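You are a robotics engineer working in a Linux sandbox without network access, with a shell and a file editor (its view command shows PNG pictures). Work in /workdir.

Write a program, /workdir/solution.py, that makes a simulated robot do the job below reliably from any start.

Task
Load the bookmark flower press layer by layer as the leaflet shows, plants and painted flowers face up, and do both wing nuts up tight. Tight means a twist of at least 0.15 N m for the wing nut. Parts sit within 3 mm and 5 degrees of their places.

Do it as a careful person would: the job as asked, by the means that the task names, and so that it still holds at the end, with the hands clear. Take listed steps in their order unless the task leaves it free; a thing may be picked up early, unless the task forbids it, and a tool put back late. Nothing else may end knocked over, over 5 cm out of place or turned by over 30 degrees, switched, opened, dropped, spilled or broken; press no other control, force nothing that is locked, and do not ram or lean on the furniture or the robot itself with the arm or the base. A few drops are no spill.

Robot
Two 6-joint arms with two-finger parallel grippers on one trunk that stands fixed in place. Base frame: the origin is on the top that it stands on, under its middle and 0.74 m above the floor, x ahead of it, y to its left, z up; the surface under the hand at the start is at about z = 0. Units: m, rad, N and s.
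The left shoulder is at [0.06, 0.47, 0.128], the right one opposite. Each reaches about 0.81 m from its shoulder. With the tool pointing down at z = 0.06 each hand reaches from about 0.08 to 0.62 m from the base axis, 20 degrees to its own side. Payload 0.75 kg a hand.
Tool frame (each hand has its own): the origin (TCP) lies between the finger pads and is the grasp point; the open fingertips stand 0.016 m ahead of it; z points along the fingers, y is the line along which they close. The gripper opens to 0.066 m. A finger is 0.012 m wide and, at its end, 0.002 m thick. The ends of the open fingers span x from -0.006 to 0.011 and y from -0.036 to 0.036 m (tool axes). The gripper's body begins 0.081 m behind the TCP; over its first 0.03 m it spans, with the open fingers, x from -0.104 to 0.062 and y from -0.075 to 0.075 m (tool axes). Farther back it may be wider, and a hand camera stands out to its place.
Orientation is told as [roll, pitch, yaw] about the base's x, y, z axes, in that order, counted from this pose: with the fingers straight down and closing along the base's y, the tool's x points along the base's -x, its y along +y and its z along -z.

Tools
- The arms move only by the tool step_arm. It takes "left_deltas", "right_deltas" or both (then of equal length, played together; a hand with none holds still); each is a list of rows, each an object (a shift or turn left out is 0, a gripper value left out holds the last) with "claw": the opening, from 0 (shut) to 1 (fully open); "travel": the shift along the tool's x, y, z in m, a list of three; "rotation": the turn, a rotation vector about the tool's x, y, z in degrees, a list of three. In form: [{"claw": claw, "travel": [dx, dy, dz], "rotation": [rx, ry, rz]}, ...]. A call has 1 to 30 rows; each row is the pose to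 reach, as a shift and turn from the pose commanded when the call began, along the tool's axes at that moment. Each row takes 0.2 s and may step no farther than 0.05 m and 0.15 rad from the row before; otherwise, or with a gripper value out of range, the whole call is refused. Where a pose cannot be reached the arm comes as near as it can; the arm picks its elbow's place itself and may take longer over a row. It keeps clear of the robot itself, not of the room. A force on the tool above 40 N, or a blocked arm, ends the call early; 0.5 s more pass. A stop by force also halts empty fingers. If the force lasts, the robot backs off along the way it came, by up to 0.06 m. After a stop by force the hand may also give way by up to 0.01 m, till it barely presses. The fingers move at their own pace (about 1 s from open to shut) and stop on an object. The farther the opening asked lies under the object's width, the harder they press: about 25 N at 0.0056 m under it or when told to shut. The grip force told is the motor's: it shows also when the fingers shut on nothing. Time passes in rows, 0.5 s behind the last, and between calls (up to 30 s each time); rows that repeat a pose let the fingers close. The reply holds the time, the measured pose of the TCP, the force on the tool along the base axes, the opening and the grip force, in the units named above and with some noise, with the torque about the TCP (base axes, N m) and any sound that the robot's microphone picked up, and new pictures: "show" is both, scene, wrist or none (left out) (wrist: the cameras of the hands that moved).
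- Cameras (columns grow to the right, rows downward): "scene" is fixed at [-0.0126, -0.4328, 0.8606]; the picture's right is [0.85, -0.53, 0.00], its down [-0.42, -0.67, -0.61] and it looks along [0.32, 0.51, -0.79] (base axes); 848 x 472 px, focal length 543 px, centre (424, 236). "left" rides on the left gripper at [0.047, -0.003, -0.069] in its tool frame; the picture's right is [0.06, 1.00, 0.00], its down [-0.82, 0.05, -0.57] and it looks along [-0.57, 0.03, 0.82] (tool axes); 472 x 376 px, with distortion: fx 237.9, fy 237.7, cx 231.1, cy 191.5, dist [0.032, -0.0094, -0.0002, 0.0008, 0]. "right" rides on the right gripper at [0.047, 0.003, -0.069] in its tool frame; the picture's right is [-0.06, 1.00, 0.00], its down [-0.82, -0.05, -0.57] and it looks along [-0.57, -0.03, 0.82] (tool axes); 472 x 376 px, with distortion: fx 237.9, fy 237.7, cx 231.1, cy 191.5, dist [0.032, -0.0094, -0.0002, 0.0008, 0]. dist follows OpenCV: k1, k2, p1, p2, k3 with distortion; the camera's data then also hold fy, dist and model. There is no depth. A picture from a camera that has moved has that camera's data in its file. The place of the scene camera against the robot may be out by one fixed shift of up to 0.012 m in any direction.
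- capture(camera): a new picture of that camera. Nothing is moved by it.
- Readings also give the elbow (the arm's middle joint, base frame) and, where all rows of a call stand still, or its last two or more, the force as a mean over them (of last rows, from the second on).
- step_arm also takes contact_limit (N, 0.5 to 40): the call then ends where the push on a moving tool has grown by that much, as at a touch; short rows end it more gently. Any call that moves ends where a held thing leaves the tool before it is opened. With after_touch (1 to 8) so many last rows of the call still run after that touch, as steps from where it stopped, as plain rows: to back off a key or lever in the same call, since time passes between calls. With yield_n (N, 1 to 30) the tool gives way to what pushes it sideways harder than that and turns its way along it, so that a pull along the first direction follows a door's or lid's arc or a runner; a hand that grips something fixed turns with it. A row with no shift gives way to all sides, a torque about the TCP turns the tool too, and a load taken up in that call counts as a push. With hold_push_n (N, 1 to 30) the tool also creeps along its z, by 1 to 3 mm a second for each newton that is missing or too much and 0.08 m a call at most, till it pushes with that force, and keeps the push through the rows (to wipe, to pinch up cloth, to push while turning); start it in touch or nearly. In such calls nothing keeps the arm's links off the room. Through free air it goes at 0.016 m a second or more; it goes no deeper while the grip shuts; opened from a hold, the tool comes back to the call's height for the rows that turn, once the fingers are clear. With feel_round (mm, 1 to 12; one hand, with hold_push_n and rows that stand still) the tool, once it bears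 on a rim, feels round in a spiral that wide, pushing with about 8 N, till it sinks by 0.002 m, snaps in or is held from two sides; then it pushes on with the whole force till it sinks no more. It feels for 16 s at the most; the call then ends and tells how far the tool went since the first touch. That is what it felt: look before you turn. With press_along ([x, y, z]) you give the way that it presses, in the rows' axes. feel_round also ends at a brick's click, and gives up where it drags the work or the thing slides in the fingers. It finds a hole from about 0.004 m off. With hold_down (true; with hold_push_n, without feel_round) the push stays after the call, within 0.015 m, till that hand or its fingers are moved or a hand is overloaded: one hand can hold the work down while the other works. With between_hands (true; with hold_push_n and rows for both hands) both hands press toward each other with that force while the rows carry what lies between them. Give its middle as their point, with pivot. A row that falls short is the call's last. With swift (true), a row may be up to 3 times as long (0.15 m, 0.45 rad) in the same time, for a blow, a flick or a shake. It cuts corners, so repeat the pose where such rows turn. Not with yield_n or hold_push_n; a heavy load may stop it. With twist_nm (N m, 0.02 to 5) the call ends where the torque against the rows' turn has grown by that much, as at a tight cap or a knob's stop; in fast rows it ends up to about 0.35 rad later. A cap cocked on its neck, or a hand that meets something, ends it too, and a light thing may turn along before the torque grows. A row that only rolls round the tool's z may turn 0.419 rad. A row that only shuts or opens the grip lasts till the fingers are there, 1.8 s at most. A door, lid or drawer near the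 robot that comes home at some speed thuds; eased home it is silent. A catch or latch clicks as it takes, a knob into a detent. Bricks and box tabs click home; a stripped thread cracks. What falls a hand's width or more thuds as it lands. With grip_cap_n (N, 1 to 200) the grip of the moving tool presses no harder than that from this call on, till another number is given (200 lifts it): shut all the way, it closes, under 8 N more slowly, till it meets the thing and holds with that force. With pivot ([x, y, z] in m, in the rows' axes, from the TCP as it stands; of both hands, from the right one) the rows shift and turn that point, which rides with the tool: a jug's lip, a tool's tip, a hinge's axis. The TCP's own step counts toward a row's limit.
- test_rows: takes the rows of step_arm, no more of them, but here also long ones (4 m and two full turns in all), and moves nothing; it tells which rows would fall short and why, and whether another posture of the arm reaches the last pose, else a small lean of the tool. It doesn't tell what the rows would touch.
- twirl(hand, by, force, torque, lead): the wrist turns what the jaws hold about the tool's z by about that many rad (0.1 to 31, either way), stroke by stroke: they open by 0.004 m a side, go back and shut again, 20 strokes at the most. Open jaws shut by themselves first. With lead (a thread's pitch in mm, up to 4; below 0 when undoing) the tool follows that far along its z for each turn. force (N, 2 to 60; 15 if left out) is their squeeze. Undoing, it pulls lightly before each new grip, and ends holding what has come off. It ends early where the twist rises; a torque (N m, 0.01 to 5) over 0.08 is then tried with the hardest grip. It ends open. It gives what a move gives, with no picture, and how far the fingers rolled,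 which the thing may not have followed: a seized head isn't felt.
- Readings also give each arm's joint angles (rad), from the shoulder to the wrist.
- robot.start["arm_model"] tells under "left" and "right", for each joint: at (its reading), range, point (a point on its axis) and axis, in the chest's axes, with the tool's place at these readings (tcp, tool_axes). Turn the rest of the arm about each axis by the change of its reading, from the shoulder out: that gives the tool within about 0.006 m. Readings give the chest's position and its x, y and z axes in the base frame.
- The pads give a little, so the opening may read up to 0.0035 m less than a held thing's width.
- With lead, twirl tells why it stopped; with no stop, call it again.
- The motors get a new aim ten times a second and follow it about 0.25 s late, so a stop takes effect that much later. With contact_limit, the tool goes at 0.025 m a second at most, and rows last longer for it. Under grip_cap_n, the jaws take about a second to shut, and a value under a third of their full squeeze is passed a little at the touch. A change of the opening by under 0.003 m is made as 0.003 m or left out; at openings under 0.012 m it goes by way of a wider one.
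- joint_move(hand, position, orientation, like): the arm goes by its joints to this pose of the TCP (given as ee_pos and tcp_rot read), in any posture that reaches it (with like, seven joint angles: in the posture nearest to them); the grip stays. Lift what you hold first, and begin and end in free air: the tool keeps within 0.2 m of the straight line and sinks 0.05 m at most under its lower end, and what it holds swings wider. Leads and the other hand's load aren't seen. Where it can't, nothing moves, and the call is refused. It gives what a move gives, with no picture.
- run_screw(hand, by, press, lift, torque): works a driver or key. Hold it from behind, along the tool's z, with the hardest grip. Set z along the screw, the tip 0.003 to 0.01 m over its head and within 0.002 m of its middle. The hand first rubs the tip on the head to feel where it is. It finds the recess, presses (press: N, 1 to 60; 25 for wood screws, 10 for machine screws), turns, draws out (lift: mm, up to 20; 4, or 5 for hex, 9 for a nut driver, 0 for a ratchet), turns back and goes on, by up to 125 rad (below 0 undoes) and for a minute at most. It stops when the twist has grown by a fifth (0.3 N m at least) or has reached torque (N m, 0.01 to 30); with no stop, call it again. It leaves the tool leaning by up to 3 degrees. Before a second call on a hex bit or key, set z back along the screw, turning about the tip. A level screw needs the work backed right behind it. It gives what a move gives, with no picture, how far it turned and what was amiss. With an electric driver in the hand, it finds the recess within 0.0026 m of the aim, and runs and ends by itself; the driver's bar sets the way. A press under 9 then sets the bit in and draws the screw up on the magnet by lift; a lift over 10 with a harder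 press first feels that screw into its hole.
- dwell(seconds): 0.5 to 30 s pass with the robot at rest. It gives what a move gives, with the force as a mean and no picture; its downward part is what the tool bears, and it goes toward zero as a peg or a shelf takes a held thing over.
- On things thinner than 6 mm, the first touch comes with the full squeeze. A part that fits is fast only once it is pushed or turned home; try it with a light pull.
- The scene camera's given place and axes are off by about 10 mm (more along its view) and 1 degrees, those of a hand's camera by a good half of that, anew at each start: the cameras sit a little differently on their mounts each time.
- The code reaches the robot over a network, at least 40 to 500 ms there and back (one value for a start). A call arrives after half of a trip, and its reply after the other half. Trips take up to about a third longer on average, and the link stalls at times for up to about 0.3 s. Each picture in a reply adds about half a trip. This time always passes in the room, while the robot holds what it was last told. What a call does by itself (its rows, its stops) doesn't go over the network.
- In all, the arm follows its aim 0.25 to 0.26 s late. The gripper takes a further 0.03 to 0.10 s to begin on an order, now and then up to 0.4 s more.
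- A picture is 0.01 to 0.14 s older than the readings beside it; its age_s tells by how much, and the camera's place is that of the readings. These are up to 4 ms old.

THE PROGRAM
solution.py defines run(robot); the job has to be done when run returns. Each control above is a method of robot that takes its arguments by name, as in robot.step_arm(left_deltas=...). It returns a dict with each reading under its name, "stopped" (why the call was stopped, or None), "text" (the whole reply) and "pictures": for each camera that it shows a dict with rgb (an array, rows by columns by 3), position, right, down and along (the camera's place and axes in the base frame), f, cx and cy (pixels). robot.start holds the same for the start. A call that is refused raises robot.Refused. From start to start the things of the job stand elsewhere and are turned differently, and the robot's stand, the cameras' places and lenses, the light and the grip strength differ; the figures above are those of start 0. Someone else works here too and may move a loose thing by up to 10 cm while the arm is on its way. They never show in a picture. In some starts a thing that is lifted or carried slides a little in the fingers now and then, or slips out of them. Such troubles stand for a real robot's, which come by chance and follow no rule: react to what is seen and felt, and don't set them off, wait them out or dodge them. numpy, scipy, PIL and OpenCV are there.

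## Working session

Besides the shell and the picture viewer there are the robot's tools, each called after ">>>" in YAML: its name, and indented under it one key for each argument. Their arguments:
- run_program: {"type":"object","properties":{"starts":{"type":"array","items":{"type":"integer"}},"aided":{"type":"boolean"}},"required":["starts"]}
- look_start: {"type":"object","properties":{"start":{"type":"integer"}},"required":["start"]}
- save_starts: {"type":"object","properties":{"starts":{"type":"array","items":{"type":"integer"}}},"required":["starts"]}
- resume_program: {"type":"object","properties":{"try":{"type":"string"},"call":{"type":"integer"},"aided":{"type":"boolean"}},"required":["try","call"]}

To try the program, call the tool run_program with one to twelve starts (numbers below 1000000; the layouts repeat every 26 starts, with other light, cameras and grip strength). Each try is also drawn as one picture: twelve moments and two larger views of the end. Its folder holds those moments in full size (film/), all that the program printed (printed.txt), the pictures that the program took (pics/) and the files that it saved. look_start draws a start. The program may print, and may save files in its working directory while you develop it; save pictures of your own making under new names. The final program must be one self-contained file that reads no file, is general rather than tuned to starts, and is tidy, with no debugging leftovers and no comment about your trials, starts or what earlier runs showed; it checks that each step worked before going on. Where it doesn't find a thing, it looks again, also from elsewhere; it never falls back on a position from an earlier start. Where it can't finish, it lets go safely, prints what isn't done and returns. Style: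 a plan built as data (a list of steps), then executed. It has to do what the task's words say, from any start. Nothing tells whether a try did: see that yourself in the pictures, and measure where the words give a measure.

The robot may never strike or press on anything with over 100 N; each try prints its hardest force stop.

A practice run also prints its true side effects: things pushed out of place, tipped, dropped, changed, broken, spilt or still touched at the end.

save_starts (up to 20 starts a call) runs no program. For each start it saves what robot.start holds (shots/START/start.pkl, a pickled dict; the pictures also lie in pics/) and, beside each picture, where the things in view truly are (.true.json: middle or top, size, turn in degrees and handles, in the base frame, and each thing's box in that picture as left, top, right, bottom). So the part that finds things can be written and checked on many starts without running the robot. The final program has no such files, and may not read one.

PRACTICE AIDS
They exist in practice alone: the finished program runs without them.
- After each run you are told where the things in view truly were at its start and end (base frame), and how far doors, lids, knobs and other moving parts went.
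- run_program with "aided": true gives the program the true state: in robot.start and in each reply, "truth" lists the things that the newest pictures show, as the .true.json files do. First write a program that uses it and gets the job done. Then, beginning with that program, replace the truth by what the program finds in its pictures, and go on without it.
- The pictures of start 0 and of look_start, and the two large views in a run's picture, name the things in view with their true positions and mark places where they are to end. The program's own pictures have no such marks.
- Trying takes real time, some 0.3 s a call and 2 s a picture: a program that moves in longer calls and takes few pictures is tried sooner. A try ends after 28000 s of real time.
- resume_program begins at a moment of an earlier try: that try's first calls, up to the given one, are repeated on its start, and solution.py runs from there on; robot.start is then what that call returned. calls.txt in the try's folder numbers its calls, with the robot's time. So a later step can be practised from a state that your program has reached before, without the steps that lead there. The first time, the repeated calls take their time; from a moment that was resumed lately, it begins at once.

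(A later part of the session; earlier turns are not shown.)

```bash
cd /workdir && cat src/f_find.py src/g_room.py
```

```text
# ---------------------------------------------------------------- finding parts

SHAPES = {'card': STRIP, 'pansy sheet': STRIP, 'blotter': STRIP, 'fern sheet': STRIP,
          'top board': BOARD, 'base': BASE, 'washer': WASHER, 'wing nut': NUT}
RAIL_TOP, BOARD_TOP = 0.017, 0.058
ON_MAT = np.array([0.01, 0.01, 1e-5, 1e-4, 1e-4, 0.1])


class Part:
    """A thing that was seen: what it is, its pose over the mat, and the picture that showed it."""

    def __init__(self, kind, pose, view, guesses=()):
        self.kind, self.pose, self.view, self.guesses = kind, pose, view, list(guesses)
        self.shape = SHAPES[kind]

    @property
    def middle(self):
        return apply(self.pose, np.mean(self.shape.box, 0))


def materials(rgb):
    """Masks of what the colours may be made of."""
    shape = rgb.shape[:-1]
    hsv = cv2.cvtColor(np.asarray(rgb, np.float32).reshape(-1, 1, 3) / 255, cv2.COLOR_RGB2HSV).reshape(*shape, 3)
    hue, colour, light = hsv[..., 0], hsv[..., 1], hsv[..., 2]
    glaring = light > 0.88

    def hues(low, high):
        return (hue - low) % 360 < high - low

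    return {'ground': is_mat(rgb) | (is_table(rgb) & (colour > 0.1) & (colour < 0.4)),
            'wood': hues(20, np.where(glaring, 56, 42)) & (colour > np.where(glaring, 0.2, 0.28)) & (colour < 0.7) & (light > 0.25),
            'pink': hues(295, 370) & (colour > np.where(glaring, 0.04, 0.12)) & (colour < 0.42) & (light > 0.35),
            'white': (colour < 0.21) & (light > 0.42),
            'grey': (colour < 0.22) & (light > 0.25),
            'steel': (colour < 0.22) & (light > 0.25) & ~is_table(rgb),
            'green': hues(75, 150) & (colour > 0.28),
            'violet': hues(250, 345) & (colour > 0.42) & (light > 0.3),
            'brass': hues(39, 68) & (colour > 0.62) & (light > 0.14),
            'paint': (hues(-15, 14) | hues(45, 65)) & (colour > 0.6) & (light > 0.4)}


class TopView:
    """A picture laid out flat at one height, as seen from above."""

    def __init__(self, view, z, step, reach):
        height = view.pose[2, 3] - z
        self.middle = view.pose[:2, 3] + 0.8 * height * view.pose[:2, 2]
        self.step, self.size = step, 2 * int(min(reach, 2.2 * height) / step)
        self.spots = self.place(np.stack(np.meshgrid(*[np.arange(self.size)] * 2), -1))
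        points = np.concatenate([self.spots, np.full((self.size, self.size, 1), z)], -1)
        pixels = view.project(points).astype(np.float32)
        self.rgb = cv2.remap(view.rgb, pixels[..., 0], pixels[..., 1], cv2.INTER_LINEAR)
        self.clear = view.clear(pixels) & (apply(inverse(view.pose), points)[..., 2] > 0.02)
        self.clear &= np.linalg.norm(self.spots - view.pose[:2, 3], axis=-1) < 2.6 * height

    def place(self, cells):
        return self.middle + (np.asarray(cells) - self.size / 2) * self.step

    def oblongs(self, evidence, half):
        """Places and yaws of oblongs of this size; evidence is above zero on them and below it on the ground."""
        image = np.dstack([evidence, np.maximum(evidence, 0)]).astype(np.float32) * self.clear[..., None]
        inner = tuple(int(n) | 1 for n in 2 * half / self.step)
        outer = tuple(n + 2 * int(0.008 / self.step) for n in inner)
        best, yaws = np.zeros(evidence.shape, np.float32), np.zeros(evidence.shape)
        for yaw in range(0, 180, 5):
            matrix = cv2.getRotationMatrix2D((self.size / 2, self.size / 2), yaw, 1)
            turned = cv2.warpAffine(image, matrix, evidence.shape)
            inside = cv2.boxFilter(turned, -1, inner, normalize=False, borderType=cv2.BORDER_CONSTANT)
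            around = cv2.boxFilter(turned[..., 1], -1, outer, normalize=False, borderType=cv2.BORDER_CONSTANT)
            score = (inside[..., 0] - 1.5 * (around - inside[..., 1])) / np.prod(inner)
            score = cv2.warpAffine(score, matrix, evidence.shape, flags=cv2.WARP_INVERSE_MAP | cv2.INTER_LINEAR)
            yaws[score > best] = np.radians(yaw)
            best = np.maximum(best, score)
        found = []
        while best.max() > 0.25 and len(found) < 5:
            at = np.unravel_index(best.argmax(), best.shape)
            found.append((*self.spots[at], yaws[at]))
            local = (self.spots - self.spots[at]) @ turn([0, 0, yaws[at]])[:2, :2]
            best[(np.abs(local) < half * [1.7, 1.5]).all(-1)] = 0
        return found


def shares_on(view, points):
    """How much of the points shows, and the shares of the materials there."""
    pixels = view.project(points)
    shown = view.clear(pixels) & (apply(inverse(view.pose), points)[:, 2] > 0.02)
    masks = materials(sample(view.rgb, pixels))
    return shown.mean(), {name: (mask & shown).sum() / max(shown.sum(), 1) for name, mask in masks.items()}


def is_grained(view, pose):
    """Whether a slab's face is streaked along its length, as wood is and card is not."""
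    x, y = np.meshgrid(np.linspace(-0.06, 0.06, 32), np.linspace(-0.021, 0.021, 15), indexing='ij')
    pixels = view.project(apply(pose, np.stack([x, y, 0 * x], -1))).reshape(8, 4, 15, 2)
    whole = view.clear(pixels).all((1, 2))
    if whole.sum() < 3:
        return False
    profiles = np.log(sample(view.rgb, pixels[whole]).sum(-1).mean(1) + 1).T
    smooth = np.vander(y[0], 3) @ np.polyfit(y[0], profiles, 2)
    return np.median((profiles - smooth).std(0)) > 0.035


def slab_kind(view, pose):
    """What a slab is, told by its face; None where too little of it shows."""
    shown, share = shares_on(view, apply(pose, STRIP.face()))
    if shown < 0.5:
        return None
    if share['white'] > 0.35 and max(share['green'], share['violet']) > 0.04:
        return 'fern sheet' if share['green'] > share['violet'] else 'pansy sheet'
    if share['pink'] > (0.05 if share['white'] > 0.9 else 0.75):
        return 'blotter'
    if share['wood'] > 0.5 and share['paint'] > 0.05:
        return 'top board'
    return 'card' if share['wood'] > 0.8 else None


def has_bolts(view, pose, stack_top):
    """Whether a slab at this pose has the bolts standing on it."""
    press = flat_frame(*pose[:2, 3], BASE_TOP, yaw_of(pose))
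    looks = [shares_on(view, apply(press, shaft)) for shaft in Bolts(stack_top).shafts()]
    return any(shown > 0.5 and share['grey'] > 0.6 for shown, share in looks)


def fit_lying(views, shape, guess):
    """The pose of a flat part that lies still, laid level where it is so, and the share of its outline that fits."""
    pose, share, cover = fit_outline(views, shape, guess, np.array([0.01, 0.01, 0.008, 0.08, 0.08, 0.1]))
    levels = np.array([BOARD_TOP, RAIL_TOP, MAT_TOP, 0.0]) + shape.height
    level = levels[np.abs(levels - pose[2, 3]).argmin()]
    if abs(level - pose[2, 3]) < 0.002 + 3 * np.sqrt(cover[2, 2]):
        eye = views[0].pose[:3, 3]
        middle = eye + (pose[:3, 3] - eye) * (level - eye[2]) / (pose[2, 3] - eye[2])
        flat, flat_share, _ = fit_outline(views, shape, flat_frame(*middle, yaw_of(pose)),
                                          np.array([0.005, 0.005, 1e-5, 1e-4, 1e-4, 0.05]), (5, 3, 2, 1.5))
        if flat_share > share - 0.08:
            return flat, flat_share
    return pose, share


def fit_leaning(views, shape, guess):
    """Like fit_lying, but a washer may also lean steeply against something."""
    pose, share = fit_lying(views, shape, guess)
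    if shape is not WASHER or share > 0.88:
        return pose, share
    spread = np.array([0.01, 0.01, 0.008, 0.4, 0.4, 0.4])
    fits = [fit_outline(views, shape, frame(turn(0.7 * way), guess[:3, 3]), spread)[:2] for way in circle(8)[0]]
    leaning = max(fits, key=lambda fit: fit[1])
    return leaning if leaning[1] > share + 0.12 and leaning[0][2, 2] > 0.1 else (pose, share)


def fit_held(view, shape, held):
    """How a part sits in the fingers, searched from how it sat before, and the share of its outline that fits."""
    pinch = frame(None, (0.003, 0, 0.011))
    if shape is WASHER:
        spread, pitches, enough = np.array([0.001, 0.001, 0.001, 0.03, 0.2, 0.02]), (0, -0.3, 0.3, -0.6, 0.6), 0.9
    else:
        spread, pitches, enough = np.array([0.004, 0.001, 0.005, 0.03, 0.06, 0.02]), (0, 0.12, -0.12, 0.26, -0.26), 0.7
    fits = []
    for slide in ((0, 0, 0), (0, 0, 0.003), (-0.006, 0, 0.002), (0.006, 0, 0.002)):
        for pitch in pitches:
            guess = view.tool @ pinch @ frame(turn([0, pitch, 0]), slide) @ inverse(pinch) @ held
            pose, share, _ = fit_outline([view], shape, guess, spread * (1 + any(slide)), (8, 4, 2, 1.5), view.tool)
            fits.append((inverse(view.tool) @ pose, share))
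            if share > enough:
                break
        best = max(fits, key=lambda fit: fit[1] - 0.15 * angle_between(fit[0][:3, 2], held[:3, 2]))
        if best[1] > 0.7:
            break
    return best


def slab_guesses(view, z):
    above = TopView(view, z, 0.002, 0.42)
    masks = materials(above.rgb)
    faces = (masks['wood'] | masks['paint'], masks['pink'], masks['white'] | masks['green'] | masks['violet'])
    return [flat_frame(x, y, z, yaw) for face in faces
            for x, y, yaw in above.oblongs(1.0 * face - (masks['ground'] & ~face), STRIP.half + 0.001)]


def find_slabs(view, floor):
    """The boards and sheets that a picture shows lying at about this height."""
    parts = []
    for guess in slab_guesses(view, floor + 0.008):
        kind = slab_kind(view, guess)
        if kind is None:
            continue
        pose, share = fit_lying([view], SHAPES[kind], guess)
        if share > 0.6 and -0.002 < pose[2, 3] < 0.09 and slab_kind(view, pose) == kind:
            if kind != 'card' or not is_grained(view, pose):
                parts.append(Part(kind, pose, view))
    return parts


def find_presses(view, kind, stack_top):
    """The poses at which a picture shows the press with this kind of layer on top."""
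    for guess in slab_guesses(view, stack_top):
        if slab_kind(view, guess) == ('card' if kind == 'base' else kind):
            pose, share, _ = fit_outline([view], SHAPES[kind], guess, ON_MAT)
            if share > 0.5 and has_bolts(view, pose, stack_top):
                yield flat_frame(*pose[:2, 3], BASE_TOP, np.pi / 2 + wrap(yaw_of(pose) - np.pi / 2, np.pi))


def is_washer(view, pose):
    """Whether the picture shows steel where a washer at this pose would be, but not in its hole or round it."""
    hole, face, around = (shares_on(view, apply(pose, radius * circle(32)[0]))[1]['steel']
                          for radius in (0.0012, 0.0068, 0.014))
    return hole < 0.7 and face > 0.8 and around < 0.4


def find_washers(view, floor, fit=fit_lying, least=0.55):
    above = TopView(view, floor + 0.004, 0.001, 0.25)
    grey = np.float32(materials(above.rgb)['steel'] & above.clear)
    radius = np.hypot(*np.meshgrid(*[np.arange(-16, 17)] * 2))
    face, around = (radius > 4) & (radius < 8.6), (radius > 12) & (radius < 16)
    score = cv2.filter2D(grey, -1, np.float32(face / face.sum() - around / around.sum()))
    parts = []
    for _ in range(6):
        at = np.unravel_index(score.argmax(), score.shape)
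        if score[at] < least:
            break
        score[np.linalg.norm(above.spots - above.spots[at], axis=-1) < 0.015] = 0
        pose, share = fit([view], WASHER, flat_frame(*above.spots[at], floor + 0.004, 0))
        if share > 0.6 and -0.004 < pose[2, 3] < 0.07 and is_washer(view, pose):
            parts.append(Part('washer', pose, view))
    return parts


def find_leaning_washers(view, floor):
    return find_washers(view, floor, fit_leaning, 0.3)


NUT_SPREAD = np.array([0.006, 0.006, 0.006, 0.3, 0.3, 0.3])


def brass_blobs(view):
    """For each patch of brass its pixels: as they are, and with the pale glare that adjoins them."""
    soft = cv2.GaussianBlur(view.rgb, (0, 0), 0.7)
    brass = materials(soft)['brass'] & (view.hidden == 0)
    patches, count = ndimage.label(ndimage.binary_dilation(brass, iterations=2))
    warm, _ = ndimage.label(brass | ((brassiness(soft) > 0.2) & (view.hidden == 0)))
    for number in range(1, count + 1):
        patch = brass & (patches == number)
        if patch.sum() >= 15:
            yield [np.argwhere(mask)[:, ::-1].astype(float) for mask in (patch, np.isin(warm, warm[patch]))]


def fit_nut(views, guesses):
    """The best of the fits from these guesses: the pose and the share of its outline that fits."""
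    fits = [fit_outline(views, NUT, guess, NUT_SPREAD, (6, 4, 3, 2, 2))[:2] for guess in guesses]
    return max(fits, key=lambda fit: fit[1], default=(None, 0.0))


def is_brass(view, pose):
    """Whether the picture is brass-coloured where a nut at this pose would show."""
    colours = view.rgb[(NUT.mask(view, pose) > 0) & (view.hidden == 0)]
    least = np.where(brassiness(colours) > 0.6, 0.57, 0.645)
    yellow = (colours[:, 1] - colours[:, 2] > least * (colours[:, 0] - colours[:, 2])) & (brassiness(colours) > 0.2)
    return len(colours) > 20 and yellow.mean() > 0.45


def find_nuts(view, floor):
    parts = []
    for blobs in brass_blobs(view):
        if np.linalg.norm(view.on_level(blobs[0].mean(0), floor) - view.pose[:3, 3]) < 0.42:
            guesses = [guess for blob in blobs for guess in NUT.guesses(view, blob, floor, 4)]
            pose, share = fit_nut([view], guesses)
            if share > 0.55 and is_brass(view, pose):
                parts.append((share, Part('wing nut', pose, view, guesses)))
    parts = [part for _, part in sorted(parts, key=lambda found: -found[0])]
    return [part for rank, part in enumerate(parts)
            if all(np.linalg.norm(part.middle - better.middle) > 0.015 for better in parts[:rank])]


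# ---------------------------------------------------------------- keeping clear

def box_points(low, high, step):
    """Points over the faces of a box."""
    axes = [np.linspace(a, b, int(np.ceil((b - a) / step)) + 1) for a, b in zip(low, high)]
    points = np.stack(np.meshgrid(*axes), -1).reshape(-1, 3)
    return points[(np.isclose(points, low) | np.isclose(points, high)).any(1)]


BODY = np.vstack([box_points((-0.036, -0.075, -0.111), (0.036, 0.075, -0.081), 0.02),
                  box_points((0.035, -0.016, -0.095), (0.064, 0.016, -0.06), 0.02),
                  box_points((-0.118, -0.026, -0.16), (-0.04, 0.026, -0.1), 0.02),
                  box_points((-0.04, -0.04, -0.24), (0.04, 0.04, -0.111), 0.03)])


def finger_points(gap, depths=(0, 0.004, 0.008, 0.014, 0.021, 0.03, 0.04, 0.05, 0.065, 0.08)):
    """Points over both fingers at these distances from their ends, in the tool's frame."""
    return np.array([(x, side * (gap / 2 + y), TIP - depth) for depth in depths for side in (-1, 1)
                     for x in np.linspace(max(-0.002 - 0.35 * depth, -0.022), min(0.0085 + 0.19 * depth, 0.022), 3)
                     for y in (0, min(0.002 + 0.49 * depth, 0.025))])


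class Block:
    """A box to keep clear of."""

    def __init__(self, pose, low, high):
        self.back = inverse(pose @ frame(None, (np.array(low) + high) / 2))
        self.half = (np.array(high) - low) / 2

    def distance(self, points):
        beyond = np.abs(apply(self.back, points)) - self.half
        return float((np.linalg.norm(np.maximum(beyond, 0), axis=1) + np.minimum(beyond.max(1), 0)).min())


def on_mat(points, margin=0.0):
    return (np.abs(points[:, :2]) < MAT_HALF + margin).all(1)


def cluttered(view, points):
    """The share of the points at which the picture shows something other than bare mat or table."""
    pixels = view.project(points)
    colours = sample(cv2.medianBlur(view.rgb, 5), pixels)
    taken = ~materials(colours)['ground'] & (colours.max(1) > 45) & (blueness(colours) < 0.12)
    return float((taken & view.clear(pixels)).mean())


LEAFLET = Block(frame(turn([0, np.radians(20), 0]), (MAT_HALF[0] + 0.002, 0, 0)), (0, -0.23, 0), (0.1, 0.23, 0.3))
```

```bash
cd /workdir && cat src/h_arm.py
```

```text
# ---------------------------------------------------------------- the arms

class Trouble(Exception):
    """A step did not work out; the message says how."""


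TRAVEL_HEIGHT = 0.108


def tool_at(origin, heading, lean=0.0):
    """A tool pose with the fingers down and its camera looking toward heading; lean tips the fingers that way."""
    return frame(turn([0, 0, heading]) @ turn([0, -lean, 0]) @ TOOL_DOWN, origin)


class Arm:
    """One arm, moved in the mat's frame.

    Every picture of the grid refines a filter over the arm's place against the mat, the offsets of its
    joints and the seat of its camera, so that the readings give the true pose between pictures.
    """

    DRAG = np.array([0.003, 0.012, 0.005, 0.002, 0.003, 0.004])
    SCATTER = np.array([0.001, 0.002, 0.0015, 0.0025, 0.003, 0.002])
    SAG = np.array([0.0, -0.017, -0.007, 0.0, 0.0, 0.0])

    def __init__(self, rig, hand):
        start = rig.robot.start
        self.rig, self.hand = rig, hand
        self.side = 1 if hand == 'left' else -1
        self.chain = Chain(start['arm_model'][hand], frame(np.array(start['chest axes']).T, start['chest position']))
        self.place = np.eye(4)
        self.offsets = np.zeros(6)
        self.mount = None
        self.cover = None
        self.tint = np.ones(3)
        self.sag = self.SAG.copy()
        self.adrift = False
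        self.doubts = 0
        self.read(start)
        pose, _, axes = self.chain.links(self.joints)
        self.clockwise = np.sign(axes[5] @ pose[:3, 2])
        self.aim = self.joints + self.sag
        self.looked_from = self.joints

    def read(self, reply):
        self.told = frame(Rotation.from_euler('xyz', reply[self.hand + '_tcp_rot']).as_matrix() @ TOOL_DOWN,
                          reply[self.hand + '_ee_pos'])
        rough = np.array(reply[self.hand + '_joint angles'])[Chain.JOINTS]
        fine = self.chain.solve(self.told, rough)
        self.joints = fine if fine is not None and np.abs(fine - rough).max() < 0.012 else rough
        self.gap = reply[self.hand + '_finger_gap']
        self.force = np.array(reply[self.hand + '_contact_force'])
        self.twist = -float(self.told[:3, 2] @ reply[self.hand + '_torque'])

    def pose_at(self, joints):
        return self.place @ self.chain.forward(joints + self.offsets)

    @property
    def pose(self):
        return self.pose_at(self.joints)

    def joints_for(self, target, near=None):
        """The readings at which the tool truly is at target; None where it can't be."""
        local = inverse(self.place) @ target
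        if near is None:
            out = local[:2, 3] - self.chain.points[0, :2]
            swing = np.arctan2(out[1], out[0]) * self.chain.axes[0, 2]
            near = np.array([swing, 0.2, 1.5, 0.0, 1.4, 0.0])
        joints = self.chain.solve(local, near + self.offsets)
        return None if joints is None else joints - self.offsets

    def slack(self, target):
        """How far (rad) the joints stay from their ends and from a stretched elbow at target."""
        joints = self.joints_for(target)
        if joints is None:
            return -1.0
        joints[5] = wrap(joints[5])
        room = np.minimum(joints - self.chain.limits[:, 0], self.chain.limits[:, 1] - joints)
        return float(min(room.min(), joints[2] - 0.35, joints[4] - 0.25, 1.9 - abs(joints[3])))

    def hull(self, target, gap):
        """Points over the fingers, the gripper and the forearm with the tool at target."""
        points = apply(target, np.vstack([finger_points(gap), BODY]))
        joints = self.joints_for(target)
        if joints is None:
            return points
        elbow, wrist = apply(self.place, self.chain.links(joints + self.offsets)[1][[2, 4]])
        forearm = np.linspace(elbow, wrist, 10)[:, None] + 0.035 * np.vstack([np.eye(3), -np.eye(3)])
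        return np.vstack([points, forearm.reshape(-1, 3)])

    # ------------------------------------------------------------ seeing

    def picture(self, reply=None):
        if reply is None:
            reply = self.rig.call('capture', camera=self.hand)
        return View(reply['pictures'][self.hand], self.tint)

    def calibrate(self, reply, least):
        """Seats the camera by the fingertips and the arm by at least so many grid points; tells whether it could."""
        self.tint = colour_cast(reply['pictures'][self.hand])
        view = self.picture(reply)
        mount, mount_cover, share = fit_mount([(view, self.gap)], inverse(self.told) @ view.told)
        if share < 0.7:
            return False
        hide_fingers(view, mount, self.gap)
        camera = Grid(view).first_fix(self.told @ mount, least)
        if camera is None:
            return False
        place = camera @ inverse(self.told @ mount)
        self.mount, self.offsets, self.doubts = mount, np.zeros(6), 0
        self.place = flat_frame(0, 0, 0, yaw_of(place))
        self.place[:2, 3] = camera[:2, 3] - (self.place @ self.told @ mount)[:2, 3]
        self.cover = np.diag(np.square([0.03, 0.03, 0.002, 0.005, 0.005, 0.06,
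                                        0.025, 0.015, 0.015, 0.035, 0.03, 0.05] + [0.0] * 6))
        self.cover[12:, 12:] = mount_cover
        self._absorb(camera, np.diag(np.square([0.002] * 3 + [0.005] * 3)))
        return True

    def _changed(self, change):
        return nudged(self.place, change[:6]), self.offsets + change[6:12], nudged(self.mount, change[12:])

    def _camera(self):
        """Where the filter puts the camera, and how that depends on the filter's state."""
        camera = self.pose @ self.mount
        columns = []
        for change in 1e-5 * np.eye(18):
            place, offsets, mount = self._changed(change)
            columns.append(difference(place @ self.chain.forward(self.joints + offsets) @ mount, camera) / 1e-5)
        return camera, np.array(columns).T

    def _absorb(self, seen, noise):
        cover = self.cover
        change = np.zeros(18)
        for _ in range(3):
            camera, slope = self._camera()
            gain = cover @ slope.T @ np.linalg.inv(slope @ cover @ slope.T + noise)
            step = gain @ (difference(seen, camera) + slope @ change) - change
            self.place, self.offsets, self.mount = self._changed(step)
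            change += step
        self.cover = (np.eye(18) - gain @ slope) @ cover

    @property
    def lost(self):
        """Whether the grid has shown far from where it was expected, twice running."""
        return self.doubts > 1

    def look(self, reply=None):
        """A new picture, with the camera's true pose."""
        view = self.picture(reply)
        hide_fingers(view, self.mount, self.gap)
        drift = 0.0004 + 0.001 * min(np.abs(self.joints - self.looked_from).max(), 1.0)
        self.looked_from = self.joints
        self.cover[6:12, 6:12] += drift ** 2 * np.eye(6)
        guess, slope = self._camera()
        doubt = slope @ self.cover @ slope.T
        seen, cover, count = Grid(view).locate(guess, 2 * np.sqrt(np.diag(doubt)) + ([0.003] * 3 + [0.012] * 3))
        noise = 0.5 * cover + np.diag(np.square([0.0001] * 3 + [0.0005] * 3))
        surprise = difference(seen, guess)
        odd = surprise @ np.linalg.solve(doubt + noise, surprise)
        if count >= 150:
            self.doubts = self.doubts + 1 if np.linalg.norm(surprise[:3]) > 0.022 else 0
        if self.lost:
            raise Trouble(f'the {self.hand} arm is not where its readings put it')
        if count >= 150 and not self.doubts:
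            if odd > 30:
                self.cover[6:12, 6:12] += drift ** 2 * min(odd / 6, 100) * np.eye(6)
            self._absorb(seen, noise)
        view.pose = self.pose @ self.mount
        view.tool = self.pose
        trace('look', self.hand, 'n', count, 'surprise', surprise * 1e3, 'odd %.0f' % odd, 'tool', view.tool[:3, 3] * 1e3, view=view)
        return view

    # ------------------------------------------------------------ moving

    def spaced(self, aims):
        """The aims, with more put between those that lie too far apart for one row."""
        rows = [self.aim]
        for aim in aims:
            step = difference(self.chain.forward(aim), self.chain.forward(rows[-1]))
            most = 0.415 if np.array_equal(aim[:5], rows[-1][:5]) else 0.145
            count = int(max(np.linalg.norm(step[:3]) / 0.048, np.linalg.norm(step[3:]) / most)) + 1
            rows += list(np.linspace(rows[-1], aim, count + 1)[1:])
        return rows[1:]

    def send(self, aims, claw=None, claw_from=0, show=False, **options):
        """Plays rows of joint aims; raises Trouble where the arm is stopped or falls short."""
        aims, reply = self.spaced(aims), None
        for first in range(0, len(aims), 30):
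            origin = inverse(self.chain.forward(self.aim))
            rows = []
            for number, aim in enumerate(aims[first:first + 30], first):
                step = origin @ self.chain.forward(aim)
                rows.append({'travel': step[:3, 3].tolist(), 'rotation': np.degrees(turn_of(step)).tolist()})
                if claw is not None and number >= claw_from:
                    rows[-1]['claw'] = float(np.clip(claw / FULL_GAP, 0.0, 1.0))
            last = first + 30 >= len(aims)
            reply = self.rig.call('step_arm', show='wrist' if show and last else 'none',
                                  **{self.hand + '_deltas': rows}, **options)
            self.aim = aims[first:first + 30][-1]
            trace_joints(self, rows)
            short = [reply[key] for key in reply if 'out of reach' in key]
            if reply['stopped'] or short:
                for arm in self.rig.arms.values() if reply['stopped'] else [self]:
                    arm.aim, arm.adrift = arm.joints.copy(), True
                raise Trouble(f"the {self.hand} arm stopped: {reply['stopped'] or short[0]}")
        return reply

    def path(self, targets, pace):
        """Readings along straight lines through the targets, a row apart."""
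        joints, pose, rows = self.joints, self.pose, []
        for target in targets:
            goal = self.joints_for(target)
            if goal is not None:
                goal[5] = wrap(goal[5])
            if goal is None or abs(goal[5]) > self.chain.limits[5, 1] - 0.02:
                raise Trouble(f'the {self.hand} arm cannot reach {np.round(target[:3, 3], 3)}')
            swept = [self.pose_at(joints + (goal - joints) * k / 8) for k in range(9)]
            turned = max(np.linalg.norm(difference(a, b)[3:]) for a, b in zip(swept, swept[1:])) * 8
            count = int(np.ceil(max(np.linalg.norm(target[:3, 3] - pose[:3, 3]) / pace, turned / 0.115, 1)))
            for share in np.arange(1, count + 1) / count:
                between = joints + (goal - joints) * share
                on_line = frame(self.pose_at(between)[:3, :3], pose[:3, 3] + (target - pose)[:3, 3] * share)
                exact = self.joints_for(on_line, between)
                rows.append(between if exact is None else exact)
            joints, pose = goal, target
        return rows

    def follow(self, rows, hold=1, **options):
        """Leads the joints through these readings, with their friction made up for."""
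        before, aims = self.joints, []
        reached, way = before, np.zeros(6)
        for joints in rows:
            moving = np.abs(joints - reached) > 0.5 * self.SCATTER
            way = np.where(moving, np.sign(joints - reached), way)
            reached = np.where(moving, joints, reached)
            aims.append(reached + self.sag + way * self.DRAG)
        reply = self.send(aims + aims[-1:] * hold, **options)
        self.learn_sag(way, (self.joints - before) * way > 2 * self.SCATTER, 0.4)
        return reply

    def learn_sag(self, way, slid, rate):
        """Joints that have just slid show how far off their aim they balance."""
        self.sag += rate * slid * np.clip(self.aim - self.joints - way * self.DRAG - self.sag, -0.01, 0.01)

    def go(self, *targets, pace=0.035, **options):
        return self.follow(self.path(targets, pace), **options)

    def rise(self, height, **options):
        """Lifts the tool straight up till its point is at this height."""
        if self.pose[2, 3] < height - 0.004:
            return self.go(shifted(self.pose, [0, 0, height - self.pose[2, 3]]), **options)

    def over_to(self, target, look=True, **options):
        """Goes to a pose by way of free air, and looks there."""
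        if self.adrift:
            self.rise(TRAVEL_HEIGHT + 0.01, pace=0.015)
            self.reset_to(self.chain.forward(self.joints + self.SAG))
        height = max(TRAVEL_HEIGHT, min(target[2, 3], self.pose[2, 3]))
        stops = [shifted(pose, [0, 0, height - pose[2, 3]]) for pose in (self.pose, target) if pose[2, 3] < height - 0.004]
        if np.linalg.norm((target - self.pose)[:2, 3]) < 0.015 and np.linalg.norm(difference(target, self.pose)[3:]) < 0.2:
            stops = []
        return (self.go_and_look if look else self.go)(*stops, target, **options)

    def go_and_look(self, *targets, **options):
        return self.look(self.go(*targets, show=True, hold=2, **options))

    def grip(self, gap, **options):
        """Sets the fingers, with the joints aimed where they balance."""
        return self.send([self.joints + self.sag] * 3, claw=gap, claw_from=1, **options)

    @property
    def roll(self):
        """The last joint's angle, counted clockwise as seen from behind the tool."""
        return self.clockwise * self.joints[5]

    def roll_to(self, roll, pace, hold=2, **options):
        """Turns the last joint alone; the fingers, if they are to be set, go first."""
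        goal = np.r_[self.aim[:5], self.clockwise * roll]
        rows = np.linspace(self.aim, goal, int(np.ceil(abs(goal[5] - self.aim[5]) / pace)) + 1)
        return self.send(list(rows[0 if 'claw' in options else 1:]) + [goal] * hold, **options)

    def swivel(self, angle, about, pace, **options):
        """Turns the tool clockwise round an axis that lies this far along its x."""
        axis, aims = self.pose @ frame(None, (about, 0, 0)), []
        for step in np.linspace(0, angle, int(np.ceil(abs(angle) / pace)) + 1)[1:]:
            near = self.joints + np.r_[np.zeros(5), self.clockwise * step]
            joints = self.joints_for(axis @ flat_frame(0, 0, 0, step) @ frame(None, (-about, 0, 0)), near)
            aims.append(self.aim + (near if joints is None else joints) - self.joints)
        return self.send(aims + aims[-1:], **options)

    def bear_down(self, lead):
        """Aims the joints where they balance, but the shoulder this far (rad) beyond, to press lightly."""
        self.send([self.joints + self.sag + [0, lead, 0, 0, 0, 0]])

    def sunk(self, joints, points, height):
        """The joints with the shoulder alone turned till the points are at this mean height."""
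        joints = joints.copy()
        for _ in range(2):
            here, lower = (apply(self.pose_at(joints + [0, step, 0, 0, 0, 0]), points)[:, 2].mean() for step in (0, 1e-3))
            joints[1] += 1e-3 * (height - here) / (lower - here)
        return joints

    def misfit(self, joints, target, points, limits, above):
        """The errors of points riding with the tool, and of its lean and height, each over its limit."""
        wanted = apply(target, points)
        height = apply(self.pose_at(joints), points)[:, 2].mean() - wanted[:, 2].mean()
        if above:
            joints = self.sunk(joints, points, wanted[:, 2].mean())
        pose = self.pose_at(joints)
        errors = (apply(pose, points) - wanted) / [limits[0], limits[0], limits[1]]
        return errors, np.r_[difference(pose, target)[3:] / limits[2], (height - above) / (0.55 * above) if above else 0]

    def dip(self, points, height, tries=3):
        """Lowers the points to a height by the shoulder alone, so that no other joint can slip them aside."""
        for extra in 0.001 * np.arange(tries):
            start = self.joints
            goal = self.sunk(start, points, height - extra)
            self.follow([start + (goal - start) * share for share in (0.25, 0.5, 0.75, 1.0)])
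            if apply(self.pose, points)[:, 2].mean() < height + 0.0008:
                return

    def settle(self, target, points=((0, 0, TIP),), limits=(0.0006, 0.0015, 0.03), above=0.0, tries=24):
        """Nudges the sticky joints till the points are within the limits (sideways, in height, lean).

        With above, the tool stays about that far over the target, placed so that a dip will bring it there.
        """
        boost, asked = np.zeros(6), np.zeros(6)
        for attempt in range(tries + 1):
            errors, lean = self.misfit(self.joints, target, points, limits, above)
            worst = max(np.linalg.norm(errors[:, :2], axis=1).max(), np.abs(errors[:, 2]).max(), np.abs(lean).max())
            near = worst <= 1.0 + 0.07 * max(0, attempt - 6)
            if near or attempt == tries:
                trace('settle', attempt, 'worst %.2f' % worst)
                return near
            error = np.r_[errors.ravel(), lean]
            slope = np.array([np.concatenate(self.misfit(self.joints + step, target, points, limits, above), None)
                              - error for step in 1e-5 * np.eye(6)]).T / 1e-5
            best, change = np.inf, None
            for chosen in map(np.array, itertools.product((False, True), repeat=6)):
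                if chosen.any():
                    step = np.linalg.lstsq(slope[:, chosen], -error, rcond=None)[0]
                    cost = np.sum((error + slope[:, chosen] @ step) ** 2)
                    cost += np.sum((slope * self.SCATTER)[:, chosen] ** 2)
                    if cost < best:
                        best, change = cost, np.zeros(6)
                        change[chosen] = step
            way, before = np.sign(change), self.joints
            boost = np.where(way == asked, np.minimum(boost, 0.012), 0.0)
            aim = before + change + self.sag + way * (self.DRAG + boost)
            self.send([(self.aim + aim) / 2, aim])
            moved = (self.joints - before) * way
            boost = np.where(moved < 0.4 * np.abs(change), boost + 0.8 * self.SCATTER + 0.3 * np.abs(change), 0.0)
            asked = way
            self.learn_sag(way, moved > self.SCATTER, 0.3)

    def reset_to(self, told):
        """Goes by the joints to a pose as the readings give it, after which the aim is known exactly."""
        angles = Rotation.from_matrix(told[:3, :3] @ TOOL_DOWN).as_euler('xyz')
        like = self.chain.solve(told, self.joints)
        self.adrift = False
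        self.rig.call('joint_move', hand=self.hand, position=told[:3, 3].tolist(), orientation=angles.tolist(),
                      like=np.insert(self.joints if like is None else like, 2, 0.0).tolist())
        aim, self.sag = self.chain.solve(told, self.joints), self.SAG.copy()
        self.aim = self.joints + self.sag if aim is None else aim


class Rig:
    """The robot with both its arms."""

    def __init__(self, robot):
        self.robot = robot
        self.arms = {hand: Arm(self, hand) for hand in ('left', 'right')}

    def call(self, control, **arguments):
        try:
            reply = getattr(self.robot, control)(**arguments)
        except self.robot.Refused as refusal:
            raise Trouble(f'{control} was refused: {refusal}') from refusal
        for arm in self.arms.values():
            if arm.hand + '_ee_pos' in reply:
                arm.read(reply)
        record(control, arguments, reply)
        return reply
```

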